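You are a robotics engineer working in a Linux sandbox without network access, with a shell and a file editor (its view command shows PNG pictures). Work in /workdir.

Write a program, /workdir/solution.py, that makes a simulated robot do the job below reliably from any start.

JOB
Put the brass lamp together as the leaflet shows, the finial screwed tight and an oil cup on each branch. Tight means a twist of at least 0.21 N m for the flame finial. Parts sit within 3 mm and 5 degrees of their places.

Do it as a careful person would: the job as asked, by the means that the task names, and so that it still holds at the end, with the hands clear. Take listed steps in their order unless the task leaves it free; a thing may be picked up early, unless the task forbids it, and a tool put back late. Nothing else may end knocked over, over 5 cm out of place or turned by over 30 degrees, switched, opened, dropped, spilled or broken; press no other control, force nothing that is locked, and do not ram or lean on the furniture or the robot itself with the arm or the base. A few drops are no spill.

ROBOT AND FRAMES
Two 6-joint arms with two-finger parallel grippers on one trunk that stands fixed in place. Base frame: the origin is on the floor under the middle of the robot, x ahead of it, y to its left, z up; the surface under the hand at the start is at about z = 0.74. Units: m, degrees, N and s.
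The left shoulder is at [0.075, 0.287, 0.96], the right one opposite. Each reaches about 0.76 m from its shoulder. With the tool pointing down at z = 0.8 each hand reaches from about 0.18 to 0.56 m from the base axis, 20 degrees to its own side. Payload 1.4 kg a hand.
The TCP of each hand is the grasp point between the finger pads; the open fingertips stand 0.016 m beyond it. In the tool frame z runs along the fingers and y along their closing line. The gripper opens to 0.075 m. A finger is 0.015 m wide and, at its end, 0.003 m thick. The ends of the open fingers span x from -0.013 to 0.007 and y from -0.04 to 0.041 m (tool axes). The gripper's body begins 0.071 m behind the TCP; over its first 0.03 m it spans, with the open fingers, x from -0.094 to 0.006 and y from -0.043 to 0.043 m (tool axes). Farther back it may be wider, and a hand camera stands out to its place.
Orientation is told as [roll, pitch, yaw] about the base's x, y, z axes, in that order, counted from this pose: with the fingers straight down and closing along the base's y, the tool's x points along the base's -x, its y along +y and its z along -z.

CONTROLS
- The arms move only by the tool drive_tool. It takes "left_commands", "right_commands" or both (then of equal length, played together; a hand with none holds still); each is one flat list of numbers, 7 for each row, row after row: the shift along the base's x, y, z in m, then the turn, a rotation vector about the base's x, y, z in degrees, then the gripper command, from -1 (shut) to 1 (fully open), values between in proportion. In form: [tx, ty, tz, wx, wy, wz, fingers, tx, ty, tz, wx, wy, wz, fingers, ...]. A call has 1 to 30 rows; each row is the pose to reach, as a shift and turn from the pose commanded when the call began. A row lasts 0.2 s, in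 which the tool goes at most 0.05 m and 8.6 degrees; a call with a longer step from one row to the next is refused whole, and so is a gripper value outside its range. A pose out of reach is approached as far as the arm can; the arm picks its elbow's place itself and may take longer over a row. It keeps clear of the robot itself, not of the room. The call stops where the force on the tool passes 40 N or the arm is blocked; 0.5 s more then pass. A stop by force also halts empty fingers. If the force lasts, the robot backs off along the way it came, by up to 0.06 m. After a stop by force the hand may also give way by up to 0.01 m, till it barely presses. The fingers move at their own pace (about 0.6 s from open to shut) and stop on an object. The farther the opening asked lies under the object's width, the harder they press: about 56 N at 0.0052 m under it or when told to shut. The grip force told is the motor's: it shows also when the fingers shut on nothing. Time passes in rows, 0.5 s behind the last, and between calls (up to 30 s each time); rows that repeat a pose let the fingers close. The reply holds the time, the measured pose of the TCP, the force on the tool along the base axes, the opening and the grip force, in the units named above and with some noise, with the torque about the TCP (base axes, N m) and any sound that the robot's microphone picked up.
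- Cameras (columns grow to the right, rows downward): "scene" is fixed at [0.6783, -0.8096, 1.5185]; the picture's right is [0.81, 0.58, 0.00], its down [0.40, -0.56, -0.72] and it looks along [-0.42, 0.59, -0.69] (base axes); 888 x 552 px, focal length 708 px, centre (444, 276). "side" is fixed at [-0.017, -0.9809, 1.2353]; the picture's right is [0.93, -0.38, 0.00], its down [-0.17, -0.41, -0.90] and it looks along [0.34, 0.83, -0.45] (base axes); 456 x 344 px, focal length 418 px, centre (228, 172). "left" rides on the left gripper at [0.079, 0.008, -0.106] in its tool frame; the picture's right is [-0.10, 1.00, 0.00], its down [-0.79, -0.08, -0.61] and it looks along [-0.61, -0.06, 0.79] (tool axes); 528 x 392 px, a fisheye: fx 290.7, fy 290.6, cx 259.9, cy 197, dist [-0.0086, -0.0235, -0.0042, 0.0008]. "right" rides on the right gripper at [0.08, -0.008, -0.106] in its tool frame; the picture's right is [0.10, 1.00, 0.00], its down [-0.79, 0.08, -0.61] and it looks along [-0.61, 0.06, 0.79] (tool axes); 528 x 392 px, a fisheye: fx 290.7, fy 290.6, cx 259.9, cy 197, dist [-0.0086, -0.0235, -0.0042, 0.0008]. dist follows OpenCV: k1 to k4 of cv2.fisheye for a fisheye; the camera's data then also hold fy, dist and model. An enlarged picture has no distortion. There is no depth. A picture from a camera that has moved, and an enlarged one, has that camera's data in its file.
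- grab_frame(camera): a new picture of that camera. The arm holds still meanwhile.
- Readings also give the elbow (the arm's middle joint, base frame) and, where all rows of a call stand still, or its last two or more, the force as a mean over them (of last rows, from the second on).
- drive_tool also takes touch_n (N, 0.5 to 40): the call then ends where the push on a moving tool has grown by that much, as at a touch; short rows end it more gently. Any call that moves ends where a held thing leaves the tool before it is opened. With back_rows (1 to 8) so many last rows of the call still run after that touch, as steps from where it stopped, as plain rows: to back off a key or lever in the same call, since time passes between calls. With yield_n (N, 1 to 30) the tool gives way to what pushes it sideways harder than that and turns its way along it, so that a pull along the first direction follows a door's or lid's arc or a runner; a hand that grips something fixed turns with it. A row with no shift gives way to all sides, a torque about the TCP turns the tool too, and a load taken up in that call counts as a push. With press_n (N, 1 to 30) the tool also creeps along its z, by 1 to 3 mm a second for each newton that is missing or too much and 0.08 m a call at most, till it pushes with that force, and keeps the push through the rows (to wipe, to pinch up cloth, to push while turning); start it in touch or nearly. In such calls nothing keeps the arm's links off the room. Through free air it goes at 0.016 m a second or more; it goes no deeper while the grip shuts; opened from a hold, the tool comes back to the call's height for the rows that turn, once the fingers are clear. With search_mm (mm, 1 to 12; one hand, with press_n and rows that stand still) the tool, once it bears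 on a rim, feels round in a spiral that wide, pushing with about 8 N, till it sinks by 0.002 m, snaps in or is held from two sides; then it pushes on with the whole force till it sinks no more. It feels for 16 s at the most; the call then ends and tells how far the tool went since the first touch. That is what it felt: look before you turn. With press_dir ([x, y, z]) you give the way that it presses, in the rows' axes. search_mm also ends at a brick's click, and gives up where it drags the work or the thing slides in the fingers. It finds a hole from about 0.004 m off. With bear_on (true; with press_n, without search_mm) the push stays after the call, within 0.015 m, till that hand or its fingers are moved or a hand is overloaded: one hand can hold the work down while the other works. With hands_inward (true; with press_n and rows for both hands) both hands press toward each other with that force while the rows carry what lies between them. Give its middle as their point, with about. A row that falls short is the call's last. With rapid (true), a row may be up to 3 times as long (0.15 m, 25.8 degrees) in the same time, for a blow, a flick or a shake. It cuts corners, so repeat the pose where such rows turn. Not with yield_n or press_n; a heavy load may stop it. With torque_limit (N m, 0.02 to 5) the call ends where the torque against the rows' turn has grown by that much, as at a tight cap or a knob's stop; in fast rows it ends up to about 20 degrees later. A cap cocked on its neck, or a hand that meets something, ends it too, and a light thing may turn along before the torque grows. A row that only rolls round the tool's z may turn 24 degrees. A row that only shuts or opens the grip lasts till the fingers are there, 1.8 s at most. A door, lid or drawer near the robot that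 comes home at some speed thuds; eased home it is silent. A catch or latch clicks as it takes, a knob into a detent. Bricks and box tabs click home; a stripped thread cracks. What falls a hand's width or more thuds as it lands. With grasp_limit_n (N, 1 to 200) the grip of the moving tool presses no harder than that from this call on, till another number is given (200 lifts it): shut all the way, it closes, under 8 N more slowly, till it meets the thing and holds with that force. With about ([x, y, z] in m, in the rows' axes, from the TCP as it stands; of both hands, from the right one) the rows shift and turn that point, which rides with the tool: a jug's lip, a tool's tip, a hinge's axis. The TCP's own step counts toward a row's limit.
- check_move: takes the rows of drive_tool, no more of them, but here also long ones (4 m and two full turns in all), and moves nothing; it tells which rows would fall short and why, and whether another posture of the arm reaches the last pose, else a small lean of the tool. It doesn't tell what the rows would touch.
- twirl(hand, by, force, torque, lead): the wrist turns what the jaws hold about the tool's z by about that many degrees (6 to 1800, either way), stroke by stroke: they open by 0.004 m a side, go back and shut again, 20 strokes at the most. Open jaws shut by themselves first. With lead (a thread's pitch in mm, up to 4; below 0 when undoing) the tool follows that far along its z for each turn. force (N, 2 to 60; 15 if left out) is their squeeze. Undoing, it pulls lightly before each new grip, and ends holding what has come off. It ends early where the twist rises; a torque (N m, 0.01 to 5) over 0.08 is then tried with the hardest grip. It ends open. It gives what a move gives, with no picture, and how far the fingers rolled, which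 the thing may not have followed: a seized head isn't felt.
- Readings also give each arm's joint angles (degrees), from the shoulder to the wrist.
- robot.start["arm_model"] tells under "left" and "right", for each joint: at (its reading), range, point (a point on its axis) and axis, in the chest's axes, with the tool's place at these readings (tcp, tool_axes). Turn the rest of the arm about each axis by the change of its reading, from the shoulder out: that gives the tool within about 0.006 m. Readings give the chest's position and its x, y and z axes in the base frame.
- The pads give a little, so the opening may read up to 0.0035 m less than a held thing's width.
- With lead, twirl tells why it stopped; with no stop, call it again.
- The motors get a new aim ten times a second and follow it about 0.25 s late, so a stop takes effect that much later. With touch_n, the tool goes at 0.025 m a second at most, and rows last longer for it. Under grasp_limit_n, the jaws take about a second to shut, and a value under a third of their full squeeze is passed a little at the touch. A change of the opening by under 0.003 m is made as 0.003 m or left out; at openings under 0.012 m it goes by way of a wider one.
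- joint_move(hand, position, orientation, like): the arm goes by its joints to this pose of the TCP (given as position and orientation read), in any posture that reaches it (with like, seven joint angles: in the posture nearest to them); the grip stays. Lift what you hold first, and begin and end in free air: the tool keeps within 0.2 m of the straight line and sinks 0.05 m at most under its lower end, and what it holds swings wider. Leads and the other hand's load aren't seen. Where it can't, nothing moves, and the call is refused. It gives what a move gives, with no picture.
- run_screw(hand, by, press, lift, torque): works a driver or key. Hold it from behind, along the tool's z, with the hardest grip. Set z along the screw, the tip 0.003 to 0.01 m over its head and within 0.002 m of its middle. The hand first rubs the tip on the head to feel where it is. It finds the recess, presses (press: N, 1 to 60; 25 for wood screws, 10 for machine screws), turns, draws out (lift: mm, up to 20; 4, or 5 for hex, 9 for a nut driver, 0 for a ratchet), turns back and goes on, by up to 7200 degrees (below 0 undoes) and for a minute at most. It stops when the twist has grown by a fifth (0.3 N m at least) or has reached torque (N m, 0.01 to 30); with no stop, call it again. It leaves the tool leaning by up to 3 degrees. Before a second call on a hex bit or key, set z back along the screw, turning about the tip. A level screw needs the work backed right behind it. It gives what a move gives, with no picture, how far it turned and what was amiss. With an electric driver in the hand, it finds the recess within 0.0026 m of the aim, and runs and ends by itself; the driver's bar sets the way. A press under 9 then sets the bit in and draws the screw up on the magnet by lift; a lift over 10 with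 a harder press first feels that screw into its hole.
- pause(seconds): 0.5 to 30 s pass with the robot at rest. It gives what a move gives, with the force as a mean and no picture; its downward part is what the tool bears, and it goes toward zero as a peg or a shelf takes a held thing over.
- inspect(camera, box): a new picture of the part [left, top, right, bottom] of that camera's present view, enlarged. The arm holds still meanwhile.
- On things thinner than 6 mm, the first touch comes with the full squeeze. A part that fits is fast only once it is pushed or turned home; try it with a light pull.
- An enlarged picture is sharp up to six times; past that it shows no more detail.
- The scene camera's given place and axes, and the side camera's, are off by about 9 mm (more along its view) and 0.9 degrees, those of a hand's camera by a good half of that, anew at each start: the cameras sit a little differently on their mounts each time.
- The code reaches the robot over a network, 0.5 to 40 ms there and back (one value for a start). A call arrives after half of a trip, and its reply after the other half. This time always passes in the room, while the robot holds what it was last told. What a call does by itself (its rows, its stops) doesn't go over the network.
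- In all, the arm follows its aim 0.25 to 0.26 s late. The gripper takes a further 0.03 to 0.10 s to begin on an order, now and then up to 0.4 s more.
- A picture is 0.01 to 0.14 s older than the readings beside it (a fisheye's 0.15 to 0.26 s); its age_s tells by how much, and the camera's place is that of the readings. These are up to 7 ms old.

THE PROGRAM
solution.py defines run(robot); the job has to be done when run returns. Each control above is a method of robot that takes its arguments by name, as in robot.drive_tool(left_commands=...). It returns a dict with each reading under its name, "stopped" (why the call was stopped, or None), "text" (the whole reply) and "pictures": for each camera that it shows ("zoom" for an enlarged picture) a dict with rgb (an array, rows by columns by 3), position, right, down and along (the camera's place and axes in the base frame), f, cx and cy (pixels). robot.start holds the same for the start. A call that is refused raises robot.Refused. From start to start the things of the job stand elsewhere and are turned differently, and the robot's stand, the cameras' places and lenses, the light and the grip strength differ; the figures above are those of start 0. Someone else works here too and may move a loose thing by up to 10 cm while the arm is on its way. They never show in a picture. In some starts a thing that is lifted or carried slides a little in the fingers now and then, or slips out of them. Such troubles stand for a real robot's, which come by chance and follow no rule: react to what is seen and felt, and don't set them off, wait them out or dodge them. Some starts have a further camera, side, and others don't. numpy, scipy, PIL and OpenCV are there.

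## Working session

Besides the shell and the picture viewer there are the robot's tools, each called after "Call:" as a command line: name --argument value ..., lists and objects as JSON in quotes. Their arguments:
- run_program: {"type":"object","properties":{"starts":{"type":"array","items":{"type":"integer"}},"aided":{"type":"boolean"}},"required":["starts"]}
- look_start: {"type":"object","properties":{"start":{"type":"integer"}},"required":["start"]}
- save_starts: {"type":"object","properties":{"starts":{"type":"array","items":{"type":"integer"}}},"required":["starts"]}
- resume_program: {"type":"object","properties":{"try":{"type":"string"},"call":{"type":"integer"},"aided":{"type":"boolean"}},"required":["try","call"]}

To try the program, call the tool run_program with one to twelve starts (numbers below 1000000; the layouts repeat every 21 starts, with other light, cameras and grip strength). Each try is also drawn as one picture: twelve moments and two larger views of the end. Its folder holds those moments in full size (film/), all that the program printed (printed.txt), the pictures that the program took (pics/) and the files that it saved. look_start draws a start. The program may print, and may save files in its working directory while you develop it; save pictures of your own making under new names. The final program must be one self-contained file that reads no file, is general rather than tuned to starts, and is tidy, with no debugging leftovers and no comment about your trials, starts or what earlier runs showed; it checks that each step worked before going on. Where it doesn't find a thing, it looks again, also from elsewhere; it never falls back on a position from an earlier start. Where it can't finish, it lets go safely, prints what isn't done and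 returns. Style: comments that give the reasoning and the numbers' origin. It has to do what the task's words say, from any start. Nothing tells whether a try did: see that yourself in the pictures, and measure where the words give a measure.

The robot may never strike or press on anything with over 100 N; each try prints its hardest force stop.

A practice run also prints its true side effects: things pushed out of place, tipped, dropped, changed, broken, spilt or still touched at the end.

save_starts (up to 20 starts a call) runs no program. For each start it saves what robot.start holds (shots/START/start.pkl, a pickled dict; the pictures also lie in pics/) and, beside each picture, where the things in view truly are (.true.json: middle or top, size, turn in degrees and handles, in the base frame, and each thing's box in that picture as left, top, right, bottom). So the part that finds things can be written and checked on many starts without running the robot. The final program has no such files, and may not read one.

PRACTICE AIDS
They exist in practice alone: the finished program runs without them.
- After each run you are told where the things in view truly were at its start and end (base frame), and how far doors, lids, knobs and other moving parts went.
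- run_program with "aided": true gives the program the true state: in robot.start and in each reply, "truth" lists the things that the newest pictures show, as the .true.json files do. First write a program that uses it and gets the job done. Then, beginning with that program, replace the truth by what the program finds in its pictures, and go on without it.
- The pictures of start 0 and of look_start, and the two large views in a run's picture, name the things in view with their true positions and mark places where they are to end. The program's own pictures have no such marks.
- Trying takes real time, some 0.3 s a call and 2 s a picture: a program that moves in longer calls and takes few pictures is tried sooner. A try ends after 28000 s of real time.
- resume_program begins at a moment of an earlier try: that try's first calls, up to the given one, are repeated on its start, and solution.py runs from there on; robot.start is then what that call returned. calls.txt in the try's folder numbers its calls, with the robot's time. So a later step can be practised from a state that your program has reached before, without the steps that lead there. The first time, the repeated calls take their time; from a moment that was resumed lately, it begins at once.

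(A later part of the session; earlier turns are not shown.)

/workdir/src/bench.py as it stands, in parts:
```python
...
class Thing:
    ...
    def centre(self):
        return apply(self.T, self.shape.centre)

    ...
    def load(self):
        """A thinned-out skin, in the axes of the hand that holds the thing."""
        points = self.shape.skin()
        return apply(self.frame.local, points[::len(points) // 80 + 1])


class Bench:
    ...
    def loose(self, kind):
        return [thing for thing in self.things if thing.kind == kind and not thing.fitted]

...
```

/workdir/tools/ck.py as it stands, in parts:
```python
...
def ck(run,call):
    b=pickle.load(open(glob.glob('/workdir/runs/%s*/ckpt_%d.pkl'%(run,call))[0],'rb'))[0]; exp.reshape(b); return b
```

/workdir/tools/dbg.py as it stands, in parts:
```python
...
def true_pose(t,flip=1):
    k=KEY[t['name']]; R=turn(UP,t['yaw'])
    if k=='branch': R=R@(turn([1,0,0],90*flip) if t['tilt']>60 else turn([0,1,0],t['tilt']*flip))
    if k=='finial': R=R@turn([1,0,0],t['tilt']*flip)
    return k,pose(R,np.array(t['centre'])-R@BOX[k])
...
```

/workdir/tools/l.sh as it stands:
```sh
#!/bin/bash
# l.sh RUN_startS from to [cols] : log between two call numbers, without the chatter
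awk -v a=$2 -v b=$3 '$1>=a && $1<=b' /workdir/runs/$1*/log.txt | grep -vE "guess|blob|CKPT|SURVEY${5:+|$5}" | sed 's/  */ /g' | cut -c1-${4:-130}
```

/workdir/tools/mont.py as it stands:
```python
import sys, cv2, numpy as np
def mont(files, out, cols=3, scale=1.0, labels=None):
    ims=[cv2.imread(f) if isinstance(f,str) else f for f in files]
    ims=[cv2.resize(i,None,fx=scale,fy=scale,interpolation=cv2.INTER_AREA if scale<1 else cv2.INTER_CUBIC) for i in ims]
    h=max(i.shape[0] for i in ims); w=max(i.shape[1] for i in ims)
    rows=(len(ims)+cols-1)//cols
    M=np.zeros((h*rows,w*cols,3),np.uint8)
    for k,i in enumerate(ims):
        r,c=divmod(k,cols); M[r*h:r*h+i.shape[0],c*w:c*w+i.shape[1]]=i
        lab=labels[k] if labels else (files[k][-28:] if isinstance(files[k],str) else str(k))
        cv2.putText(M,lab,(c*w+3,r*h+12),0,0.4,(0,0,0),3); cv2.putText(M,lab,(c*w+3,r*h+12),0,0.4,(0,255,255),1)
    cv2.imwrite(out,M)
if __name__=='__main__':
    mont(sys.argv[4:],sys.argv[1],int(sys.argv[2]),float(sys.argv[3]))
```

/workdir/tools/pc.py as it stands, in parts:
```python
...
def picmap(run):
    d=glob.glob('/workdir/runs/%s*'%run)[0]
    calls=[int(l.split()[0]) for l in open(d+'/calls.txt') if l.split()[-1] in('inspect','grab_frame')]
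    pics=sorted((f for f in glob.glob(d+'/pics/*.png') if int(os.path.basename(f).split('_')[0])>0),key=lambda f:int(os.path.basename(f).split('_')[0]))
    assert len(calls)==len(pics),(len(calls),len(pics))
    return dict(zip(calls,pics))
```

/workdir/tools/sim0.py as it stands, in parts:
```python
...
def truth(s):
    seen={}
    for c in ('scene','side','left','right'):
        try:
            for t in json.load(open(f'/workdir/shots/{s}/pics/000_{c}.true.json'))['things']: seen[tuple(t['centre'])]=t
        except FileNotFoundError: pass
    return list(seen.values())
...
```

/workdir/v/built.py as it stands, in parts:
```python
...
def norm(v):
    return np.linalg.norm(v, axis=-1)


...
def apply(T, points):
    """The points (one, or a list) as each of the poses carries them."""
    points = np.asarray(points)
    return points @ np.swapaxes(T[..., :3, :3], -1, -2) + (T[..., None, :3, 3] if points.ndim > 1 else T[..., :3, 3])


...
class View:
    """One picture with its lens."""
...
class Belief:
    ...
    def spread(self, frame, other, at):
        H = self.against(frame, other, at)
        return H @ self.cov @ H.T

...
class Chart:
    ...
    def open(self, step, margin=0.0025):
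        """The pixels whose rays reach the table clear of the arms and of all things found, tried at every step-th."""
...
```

View /workdir/v/f.png

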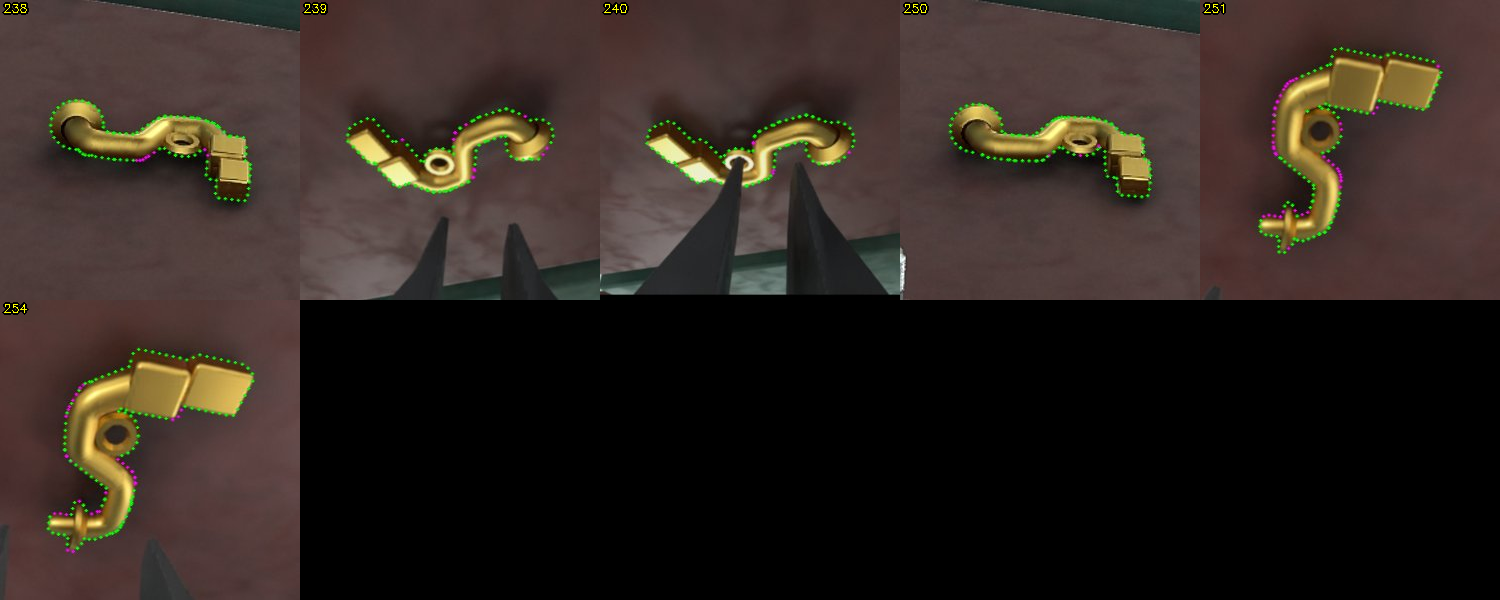

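View /workdir/v/p.png

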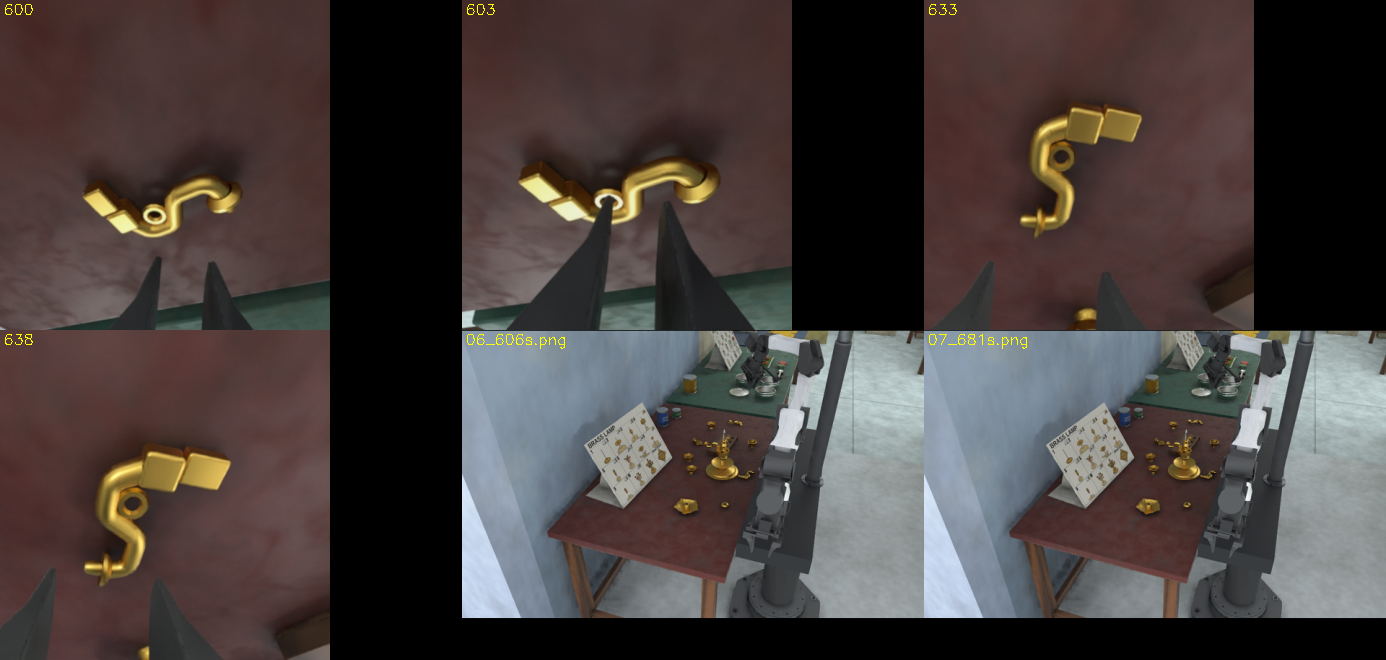

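```bash
cd /workdir; cat tools/ck.py tools/pc.py; cat src/edges.py; cat src/exp.py src/dev.py; ls runs/031_start93 | head -40; sed -n '633p;567p' runs/031_start93/calls.txt | cut -c1-600
```

```text
from sim0 import *
import exp, glob, warnings; warnings.simplefilter('ignore')
DEV.on=False
def ck(run,call):
    b=pickle.load(open(glob.glob('/workdir/runs/%s*/ckpt_%d.pkl'%(run,call))[0],'rb'))[0]; exp.reshape(b); return b
import glob,json,os
def picmap(run):
    d=glob.glob('/workdir/runs/%s*'%run)[0]
    calls=[int(l.split()[0]) for l in open(d+'/calls.txt') if l.split()[-1] in('inspect','grab_frame')]
    pics=sorted((f for f in glob.glob(d+'/pics/*.png') if int(os.path.basename(f).split('_')[0])>0),key=lambda f:int(os.path.basename(f).split('_')[0]))
    assert len(calls)==len(pics),(len(calls),len(pics))
    return dict(zip(calls,pics))
from belief import *
from dev import *


# --- Fitting a shape to the edges in a picture ---------------------------------------------------------------

def brassiness(rgb):
    """Brass takes the blue out of whatever it mirrors, even the dark table; nothing else near it does."""
    return np.log((rgb[..., 1] + 5) / (rgb[..., 2] + 5))


def edge_score(inner, outer, step, kind):
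    """How well a change of colour suits an edge of that kind, 0 to 1. step: the change right at the place."""
    light = (inner.sum(-1) + outer.sum(-1)) / 6 + 25
    sharp = np.sqrt((step * step).sum(-1)) / light
    sharp = sharp / (sharp + 0.12)
    b = brassiness(inner)
    within = np.clip(0.5 + 2.5 * b, 0.35, 1)    # never nothing: at a grazing angle brass looks white
    brass = within * (0.55 + 0.45 * np.clip((b - brassiness(outer)) / 0.35, -0.6, 1))
    hole = np.clip((outer[..., 1] - inner[..., 1]) / light * 2.5, 0, 1)
    return sharp * np.choose(kind, [brass, hole, 0.6 * within, 0.8])


class Trace:
    """The edges of one shape in one picture, pulled from a first guess onto what the picture shows.

    camera and guess are poses in the base frame, cov is the doubt of the guess against the camera, and
    hidden(eye, points) tells which points other things hide."""
    POINTS = 110        # along a whole outline
    READINGS = 25       # errors of neighbouring points go together: an outline is worth about so many
    BLUR = 0.0006       # radians by which a camera's blur may swell a bright thing
    SLACK = 0.0002      # m: how far the real edges lie off the drawn shapes

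    def __init__(self, view, camera, shape, guess, cov, hidden):
        self.view, self.camera, self.shape, self.hidden = view, camera, shape, hidden
        self.guess, self.cov, self.T = guess, cov, guess
        self.quality = self.surprise = self.share = 0.0

    def draw(self):
        """Lay out points along the visible edges; false if there are too few."""
        view, seen = self.view, inv(self.camera) @ self.T
        centre = apply(seen, self.shape.centre)
        if centre[2] < 0.02:
            return False
        X, px, normal, kind = self.shape.contour(view, seen, self.POINTS)
        keep = (px > 2).all(1) & (px < [view.w - 3, view.h - 3]).all(1)
        if keep.any():
            keep[keep] = ~self.hidden(self.camera[:3, 3], apply(self.T, X[keep]))
        self.X, self.px, self.normal, self.kind = X[keep], px[keep], normal[keep], kind[keep]
        self.share = keep.mean()
        self.scale = view.f / np.linalg.norm(centre)
        self.sigma = np.hypot(0.35, self.SLACK * self.scale)
        return keep.sum() > 11

    def probe(self, reach):
        """Score the picture along each point's normal, reach pixels either way, and keep the peaks."""
        k = int(np.clip(np.ceil(np.log2(reach / 12)), 0, 3))
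        n = int(np.ceil(reach / 2 ** k)) + 3
        s = np.arange(-n, n + 1.0)
        at = (self.px[:, None] / 2 ** k + self.normal[:, None] * s[:, None]).astype(np.float32)
        line = cv2.remap(self.view.level(k), at[..., 0], at[..., 1], cv2.INTER_LINEAR,
                         borderMode=cv2.BORDER_REPLICATE)
        step = line[:, 3:-1] - line[:, 1:-3]
        score = edge_score(line[:, :-4], line[:, 4:], step, self.kind[:, None])
        g = np.sqrt((step * step).sum(-1))
        before, here, after = g[:, :-2], g[:, 1:-1], g[:, 2:]
        peak = (here >= before) & (here > after)
        self.score = score[:, 1:-1] * peak
        self.place = (s[3:-3] + 0.5 * (before - after) / np.where(peak, before - 2 * here + after, 1e9)) * 2 ** k
        self.grain = 2 ** k

    def offsets(self):
        """How far the points are now from where they were drawn, and how that changes with the pose."""
        world = apply(self.T, self.X)
        P = (world - self.camera[:3, 3]) @ self.camera[:3, :3]
        px = self.view.project(P[:, None] + 1e-5 * np.eye(4, 3))
        slope = np.einsum('ij,njk->nki', self.camera[:3, :3], (px[:, :3] - px[:, 3:]) / 1e-5)
        return px[:, 3] - self.px, np.concatenate([slope, np.cross((world - self.T[:3, 3])[:, None], slope)], 2)

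    def match(self, width):
        """Pair each point with the best peak about width pixels near; gives slopes, gaps and weights."""
        moved, slope = self.offsets()
        width = max(width, 1.2 * self.grain, 2 * self.sigma)
        gap = self.place - (moved * self.normal).sum(1)[:, None]
        pull = self.score / (1 + (gap / width) ** 2) ** 2
        best = np.arange(len(gap)), pull.argmax(1)
        self.gap, self.found = gap[best], self.score[best]
        weight = pull[best] * self.READINGS / self.POINTS / max(self.sigma, 0.3 * width) ** 2
        return np.einsum('nk,nki->ni', self.normal, slope), self.gap, weight

    def solve(self, J, gap, weight, swell=0.0):
        """One step of least squares between the gaps and the first guess.

        The whole outline may be swollen by some pixels, so a thin thing's width says little of its distance."""
        self.A, b = J.T @ (J * weight[:, None]), J.T @ (weight * gap)
        if swell:
            alike = weight * (self.kind != CREASE)
            share = J.T @ alike / (alike.sum() + swell ** -2)
            self.A, b = self.A - np.outer(share, J.T @ alike), b - share * (alike @ gap)
        before = difference(self.T, self.guess)
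        pull = np.linalg.solve(np.eye(6) + self.A @ self.cov, b + self.A @ before)
        after = self.cov @ pull
        self.T, self.b, self.surprise = nudged(self.guess, after), pull, float(pull @ after)

    def shift(self, by):
        """Move the shape so that its outline shifts by so many pixels."""
        for _ in range(2):
            moved, slope = self.offsets()
            weight = 1 / len(moved) / (1 + 0.0005 * self.scale) ** 2
            self.solve(slope.reshape(-1, 6), (by - moved).ravel(), np.full(moved.size, weight))

    def refine(self, reaches):
        """Draw, match and solve, looking ever less far (m) for the edges. Gives the share borne out."""
        self.quality = 0.0
        for reach in reaches:
            if not self.draw():
                return 0.0
            reach = max(reach * self.scale, 3.0)
            self.probe(reach)
            for share in (0.6, 0.35, 0.2):
                self.solve(*self.match(share * reach), np.hypot(0.6 * self.sigma, self.BLUR * self.view.f))
        self.match(0)
        self.quality = float(np.mean(np.clip(self.found / 0.3, 0, 1) * (np.abs(self.gap) < 1 + 1.6 * self.sigma)))
        return self.quality

    def slide(self, reach):
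        """The best few shifts of the whole outline within reach pixels."""
        detail = min(self.shape.detail * self.scale, reach / 5)
        k = int(np.clip(np.floor(np.log2(max(detail, 1))), 0, 3))
        n = int(np.ceil(reach / 2 ** k))
        at = np.rint(self.px / 2 ** k).astype(int)
        low, pad = at.min(0), n + 3
        high = at.max(0) + 2 * pad + 1
        image = cv2.copyMakeBorder(self.view.level(k), pad, pad + 1, pad, pad + 1, cv2.BORDER_REPLICATE)
        image = image[low[1]:high[1], low[0]:high[0]]
        at = at - low + pad
        steps = np.array([[1, 0], [1, 1], [0, 1], [-1, 1], [-1, 0], [-1, -1], [0, -1], [1, -1]])
        way = np.rint(np.arctan2(self.normal[:, 1], self.normal[:, 0]) * 4 / np.pi).astype(int) % 8
        total = np.zeros((2 * n + 1, 2 * n + 1), np.float32)
        for w, kind in set(zip(way, self.kind)):
            mine = at[(way == w) & (self.kind == kind)]
            (x0, y0), (x1, y1), (dx, dy) = mine.min(0) - n - 1, mine.max(0) + n + 2, steps[w]
            inner, outer = image[y0 - dy:y1 - dy, x0 - dx:x1 - dx], image[y0 + dy:y1 + dy, x0 + dx:x1 + dx]
            along = image[y0 + dx:y1 + dx, x0 - dy:x1 - dy] - image[y0 - dx:y1 - dx, x0 + dy:x1 + dy]
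            step = outer - inner
            a, b = (step * step).sum(-1), (along * along).sum(-1)
            score = (edge_score(inner, outer, step, kind) * a / (a + 2 * b + 4)).astype(np.float32)
            score = (score + cv2.dilate(score, np.ones((3, 3)))) / 2
            for x, y in mine - [x0, y0]:
                total += score[y - n:y + n + 1, x - n:x + n + 1]
        grid = np.arange(-n, n + 1) * 2.0 ** k
        total = total * (1 - 0.2 * (grid ** 2 + grid[:, None] ** 2) / reach ** 2)
        y, x = np.nonzero(total >= cv2.dilate(total, np.ones((5, 5))))
        order = np.argsort(-total[y, x])[:3]
        return [np.array([grid[x[i]], grid[y[i]]]) for i in order if total[y[i], x[i]] > 0.6 * total.max()]

    @property
    def worth(self):
        """Quality, less a toll for lying far outside the doubt of the guess."""
        return self.quality - 0.01 * max(self.surprise - 8, 0)

    def search(self, starts=()):
        """The best fit within the doubt of the guess, begun from the guess and from any further poses."""
        best = copy.copy(self)
        for T in (self.guess, *starts):
            self.T = T
            if not self.draw():
                continue
            slope = self.offsets()[1].mean(0)
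            reach = 3.5 * np.sqrt(np.linalg.eigvalsh(slope @ self.cov @ slope.T)[-1] + 1e-9)
            near = reach < max(0.002 * self.scale, 3)
            for by in [None] if near else self.slide(min(reach + 2, 250)):
                trial = copy.copy(self)
                if by is not None:
                    trial.shift(by)
                trial.refine((0.002, 0.001) if near and not starts else (0.003, 0.002, 0.001))
                best = trial if trial.worth > best.worth else best
                if best.worth > 0.85:
                    return best
        return best.polished()

    def polished(self):
        """Shake a middling fit: it may have caught on the inner edge of a rim, a millimetre or two off."""
        best, draw = self, np.random.default_rng(0)
        for _ in range(8):
            if 0.4 < best.worth < 0.85:
                trial, ray = copy.copy(best), best.T[:3, 3] - self.camera[:3, 3]
                trial.T = nudged(best.T, draw.normal(0, [0.001] * 3 + [0.015, 0.015, 0.04]) + np.r_[ray, 0, 0, 0] * draw.normal(0, 0.015))
                trial.refine((0.0015, 0.001))
                best = trial if trial.worth > best.worth else best
        return best
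from main import *
import main, sys,os,pickle; sys.path.insert(0,'/workdir/tools')
from sim0 import true_pose, KEY
DEV.on=True
def alltruth(robot):
    seen={}; pics={}
    for c in ('scene','side','left','right'):
        try: r=robot.grab_frame(camera=c)
        except robot.Refused: continue
        pics.update(r['pictures'])
        for t in r.get('truth',[]): seen[tuple(t['centre'])]=t
    return list(seen.values()),dict(robot.start,pictures=pics)
def compare_truth(b,thing,truth):
    L=[true_pose(t) for t in truth]
    if not L or thing.kind in FIXTURES: return 'at %s %.0f'%(thing.T[:3,3]*100,heading(thing.T[:3,0]))
    k,T=min(L,key=lambda x:norm(apply(x[1],SHAPE[x[0]].centre)-thing.centre))
    per=1 if k in ROUND else SYMMETRY.get(k,360)
    d=(thing.centre-apply(T,SHAPE[k].centre))*1000; yaw=wrapped(heading(thing.T[:3,0])-heading(T[:3,0]),per)
    return '%s d %s yaw %.0f up %s true %s'%('ok' if k==thing.kind and norm(d)<30 else 'WRONG '+k,d,yaw,thing.T[2,:3],T[2,:3])
def found(b,thing,view): log('FOUND',thing.kind,view.name,compare_truth(b,thing,b.robot.last.get('truth',[])))
DEV.found=found
def keep(b,view,*more):
    if not DEV.dump: return
    import gzip
    r=b.robot; b.robot=None; L=b.lenses; b.lenses=None; lens=[a.lens for a in b.arms]; lv=view.levels; view.levels=[]; rgb=view.rgb; view.rgb=cv2.imencode('.png',rgb)[1]
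    for a in b.arms: a.lens=None
    for t in b.things: t.shape=t.shapes=None
    os.makedirs('keep',exist_ok=True); pickle.dump((b,view,r.last.get('truth',[]))+more,open('keep/%s%04d.pkl'%('z' if more else 'o',DEV.calls),'wb'))
    b.robot=r; b.lenses=L; view.levels=lv; view.rgb=rgb; reshape(b)
    for a,l in zip(b.arms,lens): a.lens=l
def reshape(b):
    for a in b.arms: a.working=0.0; a.nudge(0); a.home=home_for(a.side,b.cameras['scene'].T[:3,3])
    for t in b.things: t.shape=SHAPE[t.kind]; t.shapes=[t.shape,SHAPE['rod']] if t.kind=='foot' else [t.shape]
def unkeep(f):
    out=pickle.load(open(f,'rb')); reshape(out[0]); out[1].rgb=cv2.imdecode(out[1].rgb,1); return out
DEV.keep=keep
def setup(robot):
    b=Bench(Counted(robot)); get_ready(b); return b
def audit(b):
    seen={}
    for c in b.cameras:
        for t in b.robot.grab_frame(camera=c).get('truth',[]): seen[tuple(t['centre'])]=t
    for t in b.things: log('AUDIT',t.kind,'LOST' if t.lost else compare_truth(b,t,list(seen.values())))
def save(b,*more):
    r=b.robot; b.robot=None
    pickle.dump((b,)+more,open('ckpt_%d.pkl'%DEV.calls,'wb')); b.robot=r; log('CKPT')
def load(robot,run,call):
    import glob
    out=pickle.load(open(glob.glob('/workdir/runs/%s*/ckpt_%d.pkl'%(run,call))[0],'rb')); b=out[0]
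    b.robot=Counted(robot); DEV.calls=call
    reshape(b)
    return out if len(out)>1 else b
def tell(b,*names):
    r=b.robot.grab_frame(camera='scene')
    for t in r.get('truth',[]):
        if KEY[t['name']] in names: log('TRUE',{k:v for k,v in t.items() if k not in('size','box','handles')})
DEV.save=save
def guarded(f):
    def run(robot):
        import traceback
        try: f(robot)
        except Exception: log('CRASH',traceback.format_exc()[-900:]); print('crash')
        import resource; log('END',time.process_time(),time.time()-DEV.t0,resource.getrusage(0).ru_maxrss>>10)
    return run
import os, time, cv2, numpy as np
np.set_printoptions(precision=1, suppress=True, linewidth=170)
class DEV:
    f = None; cap = 1e9; n = 0; calls = 0; on = True; t0 = time.time(); pics = True; dump = False
def log(*a):
    if not DEV.on: return
    if DEV.f is None: DEV.f = open('log.txt', 'w')
    print('%4d' % DEV.calls, *[round(float(x), 2) if isinstance(x, (float, np.floating)) else x for x in a], file=DEV.f, flush=True)
def show(t, name, need):
    if not DEV.on: return
    DEV.n += 1
    d = (t.T[:3, 3] - t.guess[:3, 3]) * 1000
    log('   fit#%d %s %s q %.2f sur %.0f share %.2f' % (DEV.n, getattr(t.view, 'name', ''), name, t.quality, t.surprise, t.share), d, '' if t.worth >= need else 'REJECTED')
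    if DEV.dump==2 and t.view.dist is None and name!='jaws' and t.scale>2500:
        import pickle; os.makedirs('dump',exist_ok=True); v=t.view
        pickle.dump(dict(name=name,png=cv2.imencode('.png',v.rgb)[1],f=v.f,c=v.c,C=t.camera,T=t.T,q=t.quality,cam=v.name,solids=getattr(t.hidden,'solids',None)),open('dump/%04d.pkl'%DEV.n,'wb'))
    if not DEV.pics or not hasattr(t, 'px') or not len(t.px): return
    import copy
    t = copy.copy(t)
    if not t.draw(): return
    t.probe(4); t.match(0)
    c = (t.px.min(0) + t.px.max(0)) / 2; h = np.ptp(t.px, axis=0).max() * .7 + 8; s = 300 / (2 * h)
    im = cv2.warpAffine(t.view.rgb[:, :, ::-1].copy(), np.array([[s, 0, 150 - c[0] * s], [0, s, 150 - c[1] * s]]), (300, 300))
    for p, g, f in zip(t.px, t.gap, t.found):
        ok = f > 0.15 and abs(g) < 1 + 1.6 * t.sigma
        cv2.circle(im, tuple(np.rint(((p - c) * s + 150) * 16).astype(int)), 16, (0, 255, 0) if ok else (255, 0, 255), -1, cv2.LINE_AA, 4)
    os.makedirs('fits', exist_ok=True); cv2.imwrite('fits/%04d.jpg' % DEV.n, im, [cv2.IMWRITE_JPEG_QUALITY, 85])
def bend(arm, behind, way, n):
    if DEV.on and os.path.exists('log.txt'):
        with open('bend.txt', 'a') as f: print(arm.side, arm.held.kind if arm.holds() else 'none', n, *np.round(np.r_[arm.q, behind, way, arm.droop(arm.q)], 3), file=f)
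DEV.bend = bend
from contextlib import contextmanager
@contextmanager
def suppress(E):
    try: yield
    except E as e: log('trouble passed over:', e)
class Counted:
    def __init__(self, robot): self.robot = robot; self.start = robot.start; self.Refused = robot.Refused; self.truth = robot.start.get('truth')
    def __getattr__(self, name):
        def call(**kw):
            if DEV.calls > DEV.cap: DEV.cap = 1e9; raise TimeoutError('call cap')
            r = getattr(self.robot, name)(**kw); DEV.calls += 1; self.last = r
            if 'ound' in r.get('text', ''): log('SOUND', [l for l in r['text'].split('\n') if 'ound' in l])
            return r
        return call
bend.txt
calls.txt
ckpt_167.pkl
ckpt_248.pkl
ckpt_350.pkl
ckpt_458.pkl
ckpt_509.pkl
ckpt_558.pkl
ckpt_586.pkl
ckpt_619.pkl
ckpt_63.pkl
ckpt_652.pkl
ckpt_684.pkl
ckpt_715.pkl
ckpt_748.pkl
ckpt_780.pkl
ckpt_793.pkl
ckpt_825.pkl
ckpt_860.pkl
ckpt_88.pkl
ckpt_887.pkl
film
film.png
fits
log.txt
pics
printed.txt
solution.py
567 551.2 s inspect
633 623.9 s inspect
```

```bash
cd /workdir; cat src/view.py | head -55; cat tools/sim0.py | head -60; grep -n "def read_pose" -A8 src/kin.py; ls runs/031_start93/pics | sed -n '200,204p'
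```

```text
from kin import *


def sample(image, px):
    """The image's values at the pixels; outside it, zero."""
    x, y = np.moveaxis(np.rint(px).astype(int), -1, 0)
    h, w = image.shape
    return image[np.clip(y, 0, h - 1), np.clip(x, 0, w - 1)] * ((x >= 0) & (x < w) & (y >= 0) & (y < h))


class View:
    """One picture with its lens."""

    def __init__(self, pic):
        self.rgb = pic['rgb']
        self.h, self.w = self.rgb.shape[:2]
        U, _, Vt = np.linalg.svd(np.stack([pic['right'], pic['down'], pic['along']], 1))
        self.read = pose(U @ Vt, pic['position'])
        self.f, self.c = pic['f'], np.array([pic['cx'], pic['cy']])
        self.dist = pic.get('dist')
        if self.dist is None:
            self.c = self.c - 0.5
        self.levels = []

    def level(self, k):
        """The picture, smoothed against grain and halved k times."""
        while len(self.levels) <= k:
            self.levels.append(cv2.pyrDown(self.levels[-1]) if self.levels else
                               cv2.GaussianBlur(self.rgb.astype(np.float32), (0, 0), 0.8))
        return self.levels[k]

    def project(self, P):
        """Pixels of points given in the camera's axes."""
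        if self.dist is None:
            return P[..., :2] / np.maximum(P[..., 2:], 1e-3) * self.f + self.c
        r = np.hypot(P[..., 0], P[..., 1]) + 1e-9
        a = np.minimum(np.arctan2(r, P[..., 2]), 1.45)
        k, b = self.dist, a * a
        return P[..., :2] * (self.f * a * (1 + b * (k[0] + b * (k[1] + b * (k[2] + b * k[3])))) / r)[..., None] + self.c

    def rays(self, px):
        m = (np.asarray(px, float) - self.c) / self.f
        if self.dist is not None:
            d = np.hypot(m[..., 0], m[..., 1]) + 1e-9
            a, k = d, self.dist
            for _ in range(8):
                b = a * a
                a = np.minimum(d / (1 + b * (k[0] + b * (k[1] + b * (k[2] + b * k[3])))), 1.45)
            m = m * (np.tan(a) / d)[..., None]
        v = np.concatenate([m, np.ones_like(m[..., :1])], -1)
        return v / np.linalg.norm(v, axis=-1, keepdims=True)
import sys; sys.path[:0]=['/workdir/src','/workdir/tools']
from job import *
import pickle, json, time
from mont import mont
DEV.on=False
KEY={'lamp foot':'foot','drip dish':'dish','stout lamp stem':'stout','branch ring':'ring','slim lamp stem':'slim','star oil bowl':'bowl','lamp bead':'bead','lamp branch':'branch','small oil cup':'cup','flame finial':'finial'}
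BOX={'foot':(0,0,.1095),'dish':(0,0,.01),'stout':(0,0,.02),'ring':(0,0,.009),'slim':(0,0,.025),'bowl':(0,0,.013),'bead':(0,0,.007),'branch':(.032,0,.0085),'cup':(0,0,.014),'finial':(0,0,.03)}
def true_pose(t):
    k=KEY[t['name']]; R=turn(UP,t['yaw']+54*(k in('cup','bowl')))
    if k=='branch': R=R@(turn([1,0,0],90)@turn(UP,3.4)@turn([0,1,0],0)@turn(UP,-3.4) if t['tilt']>60 else turn([0,1,0],t['tilt']*(-1 if t['tilt']<10 else 1)))
    if k=='branch' and t['tilt']>60: R=R@turn(UP,3.4)
    if k=='finial': R=R@turn([1,0,0],t['tilt'])
    return k,pose(R,np.array(t['centre'])-R@BOX[k])
class Fake:
    def __init__(self,s): self.start=pickle.load(open(f'/workdir/shots/{s}/start.pkl','rb'))
def truth(s):
    seen={}
    for c in ('scene','side','left','right'):
        try:
            for t in json.load(open(f'/workdir/shots/{s}/pics/000_{c}.true.json'))['things']: seen[tuple(t['centre'])]=t
        except FileNotFoundError: pass
    return list(seen.values())
def fake(s):
    b=Bench(Fake(s))
    for t in truth(s):
        k,T=true_pose(t); b.things.append(Thing(b,k,T,doubt(.001,1))); b.things[-1].lost=False
    return b
144:def read_pose(reply, side):
145-    R = Rotation.from_euler('xyz', reply[side + '_orientation'], degrees=True).as_matrix() @ DOWN
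146-    return pose(R, reply[side + '_position'])
328_zoom.png
329_zoom.json
329_zoom.png
330_zoom.json
330_zoom.png
```

```bash
cd /workdir/tools; cat > t93.py <<'E'
from ck import *
from pc import picmap
M=picmap('031_start93')
def pic(call):
    f=M[call]; j=json.load(open(f[:-3]+'json')); j['rgb']=cv2.imread(f)[:,:,::-1].copy(); return j
for ckp,calls in ((558,(567,570)),(586,(600,603)),(619,(633,638))):
  for call in calls:
    b=ck('031_start93',ckp); arm=b.arms[1]; p=pic(call); v=View(p)
    if call==567: print({k:x for k,x in p.items() if k!='rgb'})
    br=min(b.loose('branch'),key=lambda t:t.centre[1])
    print('believed branch',br.centre*1000, 'sd',np.sqrt(np.diag(b.belief.spread(br.frame,None,br.centre)))*1000)
    break
for t in truth(9):
    if 'branch' in t['name'] and 'ring' not in t['name']: k,T=true_pose(t); print(apply(T,SHAPE[k].centre)*1000,t)
E
python3 t93.py; grep -n "def snap" -A3 ../src/bench.py | head; ls ../runs/031_start93/pics/*right* | head -3
```

```text
{'position': [0.3842, -0.4868, 0.9098], 'right': [0.9669, 0.2344, 0.1008], 'down': [0.0636, -0.6039, 0.7945], 'along': [0.2472, -0.7618, -0.5988], 'f': 482.9, 'cx': 392.1, 'cy': 482.8, 'age_s': 0.189}
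believed branch [ 367.2 -578.9  747.8] sd [1.8 3.1 1.4 7.3 5.4 7.2]
believed branch [ 366.8 -584.6  764.5] sd [ 10.   11.5  11.5 174.5 174.5 174.5]
believed branch [ 374.6 -584.7  747.9] sd [ 4.   4.9  0.2  2.6  2.6 87.3]
[267.6  33.1 748. ] {'name': 'lamp branch', 'centre': [0.267, 0.033, 0.748], 'size': [0.076, 0.02, 0.049], 'yaw': -80.0, 'tilt': 90, 'foot_top_z': [0.736, 0.761], 'box': [442, 69, 487, 114]}
[ 444.  -384.   766.4] {'name': 'lamp branch', 'centre': [0.444, -0.384, 0.767], 'size': [0.076, 0.02, 0.049], 'yaw': -130.0, 'tilt': 3, 'foot_top_z': [0.74, 0.794], 'box': [115, 171, 147, 196]}
[ 235.6 -113.2  748. ] {'name': 'lamp branch', 'centre': [0.235, -0.113, 0.748], 'size': [0.076, 0.02, 0.049], 'yaw': -109.0, 'tilt': 90, 'foot_top_z': [0.736, 0.761], 'box': [355, 9, 411, 76]}
[ 387.9 -575.4  748. ] {'name': 'lamp branch', 'centre': [0.388, -0.576, 0.748], 'size': [0.076, 0.02, 0.049], 'yaw': 7.0, 'tilt': 90, 'foot_top_z': [0.736, 0.761], 'box': [19, 112, 45, 165]}
108:    def snap(self, name, at=None, radius=0.0):
109-        """A camera's whole picture, or an enlarged one of a ball round a point; None if that is out of sight."""
110-        view = None
111-        if at is None:
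../runs/031_start93/pics/000_right.json
../runs/031_start93/pics/000_right.png
../runs/031_start93/pics/018_right.json
```

```bash
cd /workdir/tools; cat > t93.py <<'E'
from ck import *
import sys
run,s=sys.argv[1],int(sys.argv[2])
TT=[true_pose(t) for t in truth(s)]
for ckp in map(int,sys.argv[3:]):
    b=ck(run,ckp); print('ckpt',ckp)
    for t in b.things:
        if t.kind in FIXTURES or (t.fitted and t.kind!='foot'): continue
        k,T=min((x for x in TT if x[0]==t.kind),key=lambda x:norm(apply(x[1],SHAPE[x[0]].centre)-t.centre))
        c=apply(T,SHAPE[k].centre)
        print('%7s'%t.kind,c[:2]*1000,'err',(t.centre-c)*1000,'sd',np.sqrt(np.diag(b.belief.spread(t.frame,None,t.centre)))[:3]*1000)
    for a in b.arms: print(a.side,'zeros',a.zeros,'seat',a.errors[6:9]*1000,np.degrees(a.errors[9:12]),'sd',np.degrees(np.sqrt(np.diag(b.belief.cov)[a.index][:6]))*10)
    print('scene',b.cameras['scene'].T[:3,3],b.lenses['scene'].read[:3,3])
E
python3 t93.py 031_start93 9 63 558; tools=..; cd ..; tools/l.sh 031_start93 0 63 150 "guess|blob" | grep -v fit# | head -50
```

```text
ckpt 63
   foot [ 350. -110.] err [-6.3  4.3  0.5] sd [4.3 4.1 0.3]
   dish [384.  51.] err [-6.4  3.   0.3] sd [4.  4.1 0.2]
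  stout [523.  17.] err [-6.5  2.9 -0. ] sd [4.1 4.4 0.3]
   ring [347. 328.] err [-5.4  1.3 -0.1] sd [3.9 4.1 0.3]
   slim [218. 209.] err [-4.5  3.3  0. ] sd [3.9 4.2 0.3]
 branch [267.6  33.1] err [-5.8  4.3  0.7] sd [4.  4.1 0.3]
 branch [ 387.9 -575.4] err [-7.   4.6  0.1] sd [5.7 5.2 1.5]
 branch [ 444. -384.] err [-6.6  4.5 -0.2] sd [5.  5.  1.5]
 branch [ 235.6 -113.2] err [-5.8  4.9  0.7] sd [4.3 4.6 1.5]
   bowl [416.  189.3] err [ 0.1  7.3 -0.1] sd [3.9 4.2 0.3]
   bead [275. 128.] err [-5.8  3.3 -0. ] sd [3.9 4.1 0.3]
 finial [ 530.7 -308.3] err [-8.5  5.   0.6] sd [4.9 5.2 1.6]
    cup [482.7 -54.3] err [-7.9  5.2 -0. ] sd [4.2 4.3 0.3]
    cup [ 527.9 -143.5] err [-7.3  3.  -0. ] sd [4.4 4.4 0.3]
    cup [ 513.2 -493.3] err [-7.   6.2 -0. ] sd [5.4 4.6 0.3]
    cup [ 261.3 -374.1] err [-3.   6.3 -0. ] sd [5.  4.3 0.3]
left zeros [ 0.2 -0.2  0.2  0.3  0.  -0.2] seat [ 1.9  0.3 -0.6] [-0.5 -1.   2.6] sd [6.7 6.2 6.3 7.1 7.5 7.7]
right zeros [-0.5  1.   0.9  0.2  0.3 -0.1] seat [ 0.4 -2.1  3.8] [ 0.8  2.8 -0.2] sd [6.7 6.4 6.4 7.2 7.5 7.7]
scene [0.  1.4 1.8] [0.  1.4 1.8]
ckpt 558
   foot [ 350. -110.] err [-11.9  -1.7  -0.1] sd [1.  1.1 0.9]
 branch [ 387.9 -575.4] err [-20.7  -3.5  -0.2] sd [1.8 3.1 1.4]
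 branch [ 235.6 -113.2] err [-11.7   0.1   0.8] sd [1.  2.3 1.5]
   bowl [416.  189.3] err [-0.5  0.3  0.1] sd [1.  1.2 0.2]
   bead [275. 128.] err [-7.5 -1.9 -0. ] sd [0.9 1.  0.3]
 finial [ 530.7 -308.3] err [-17.8  -3.8   0.7] sd [1.5 3.  1.6]
    cup [482.7 -54.3] err [-12.9  -3.   -0. ] sd [0.9 1.4 0.3]
    cup [ 527.9 -143.5] err [-13.8  -5.9  -0. ] sd [1.  1.5 0.3]
    cup [ 513.2 -493.3] err [-19.3  -2.6  -0. ] sd [1.6 1.9 0.3]
    cup [ 261.3 -374.1] err [-13.2   0.6  -0. ] sd [1.4 1.3 0.3]
left zeros [ 1.5 -0.1  0.6 -0.6  0.3 -0.2] seat [ 1.1  1.2 -2.6] [-0.6 -0.6  2.3] sd [1.7 1.9 2.9 2.3 1.7 8.6]
right zeros [-1.5  1.3  0.1  4.1 -0.9 -0.1] seat [-7.7 -1.4  8.7] [ 0.7 -0.4 -0.1] sd [1.9 2.4 3.  3.1 1.8 8.6]
scene [0.  1.4 1.8] [0.  1.4 1.8]
 22 FOUND cup scene at [46.4 -6.5 74. ] 62
 23 FOUND foot scene at [ 33. -11.6 74. ] 0
 24 FOUND dish scene at [36.5 4.5 74. ] 0
 25 FOUND bowl scene at [40. 18.9 74. ] 25
 26 FOUND ring scene at [33.1 32.5 74. ] 80
 27 FOUND bead scene at [25.8 12.7 74. ] 0
 28 FOUND branch scene at [25.2 6.5 74.7] -80
 29 FOUND cup scene at [ 50.7 -14.8 74. ] 59
 30 FOUND cup scene at [ 49. -49.6 74. ] 24
 31 FOUND branch scene at [ 33.3 -57.4 74.6] 7
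 32 FOUND finial scene at [ 53.7 -32.1 75.5] -113
 33 FOUND cup scene at [ 24.4 -37.5 74. ] 38
 34 FOUND branch scene at [ 44.5 -36.2 75.7] -130
 35 FOUND stout scene at [50.7 1.3 74. ] 0
 36 FOUND branch scene at [23.7 -8.7 74.7] -110
 56 FOUND slim right at [21.4 21.2 74. ] -0
 63 fixture block 3.21 [ 39.7 -32.5 74. ] -6.33
 63 fixture leaflet 4.52 [63.1 6.9 74. ] -7.84
 63 fetch dish 0.47
 63 fetch stout 0.34
 63 fetch ring 0.81
 63 fetch slim 0.32
 63 fetch branch 2.19
 63 fetch branch 1.77
 63 fetch branch 0.98
 63 fetch branch 2.66
 63 fetch bowl 0.32
 63 fetch bead 1.09
 63 fetch finial 0.58
 63 fetch cup 0.5
 63 fetch cup 0.23
 63 fetch cup 0.2
 63 fetch cup 0.29
```

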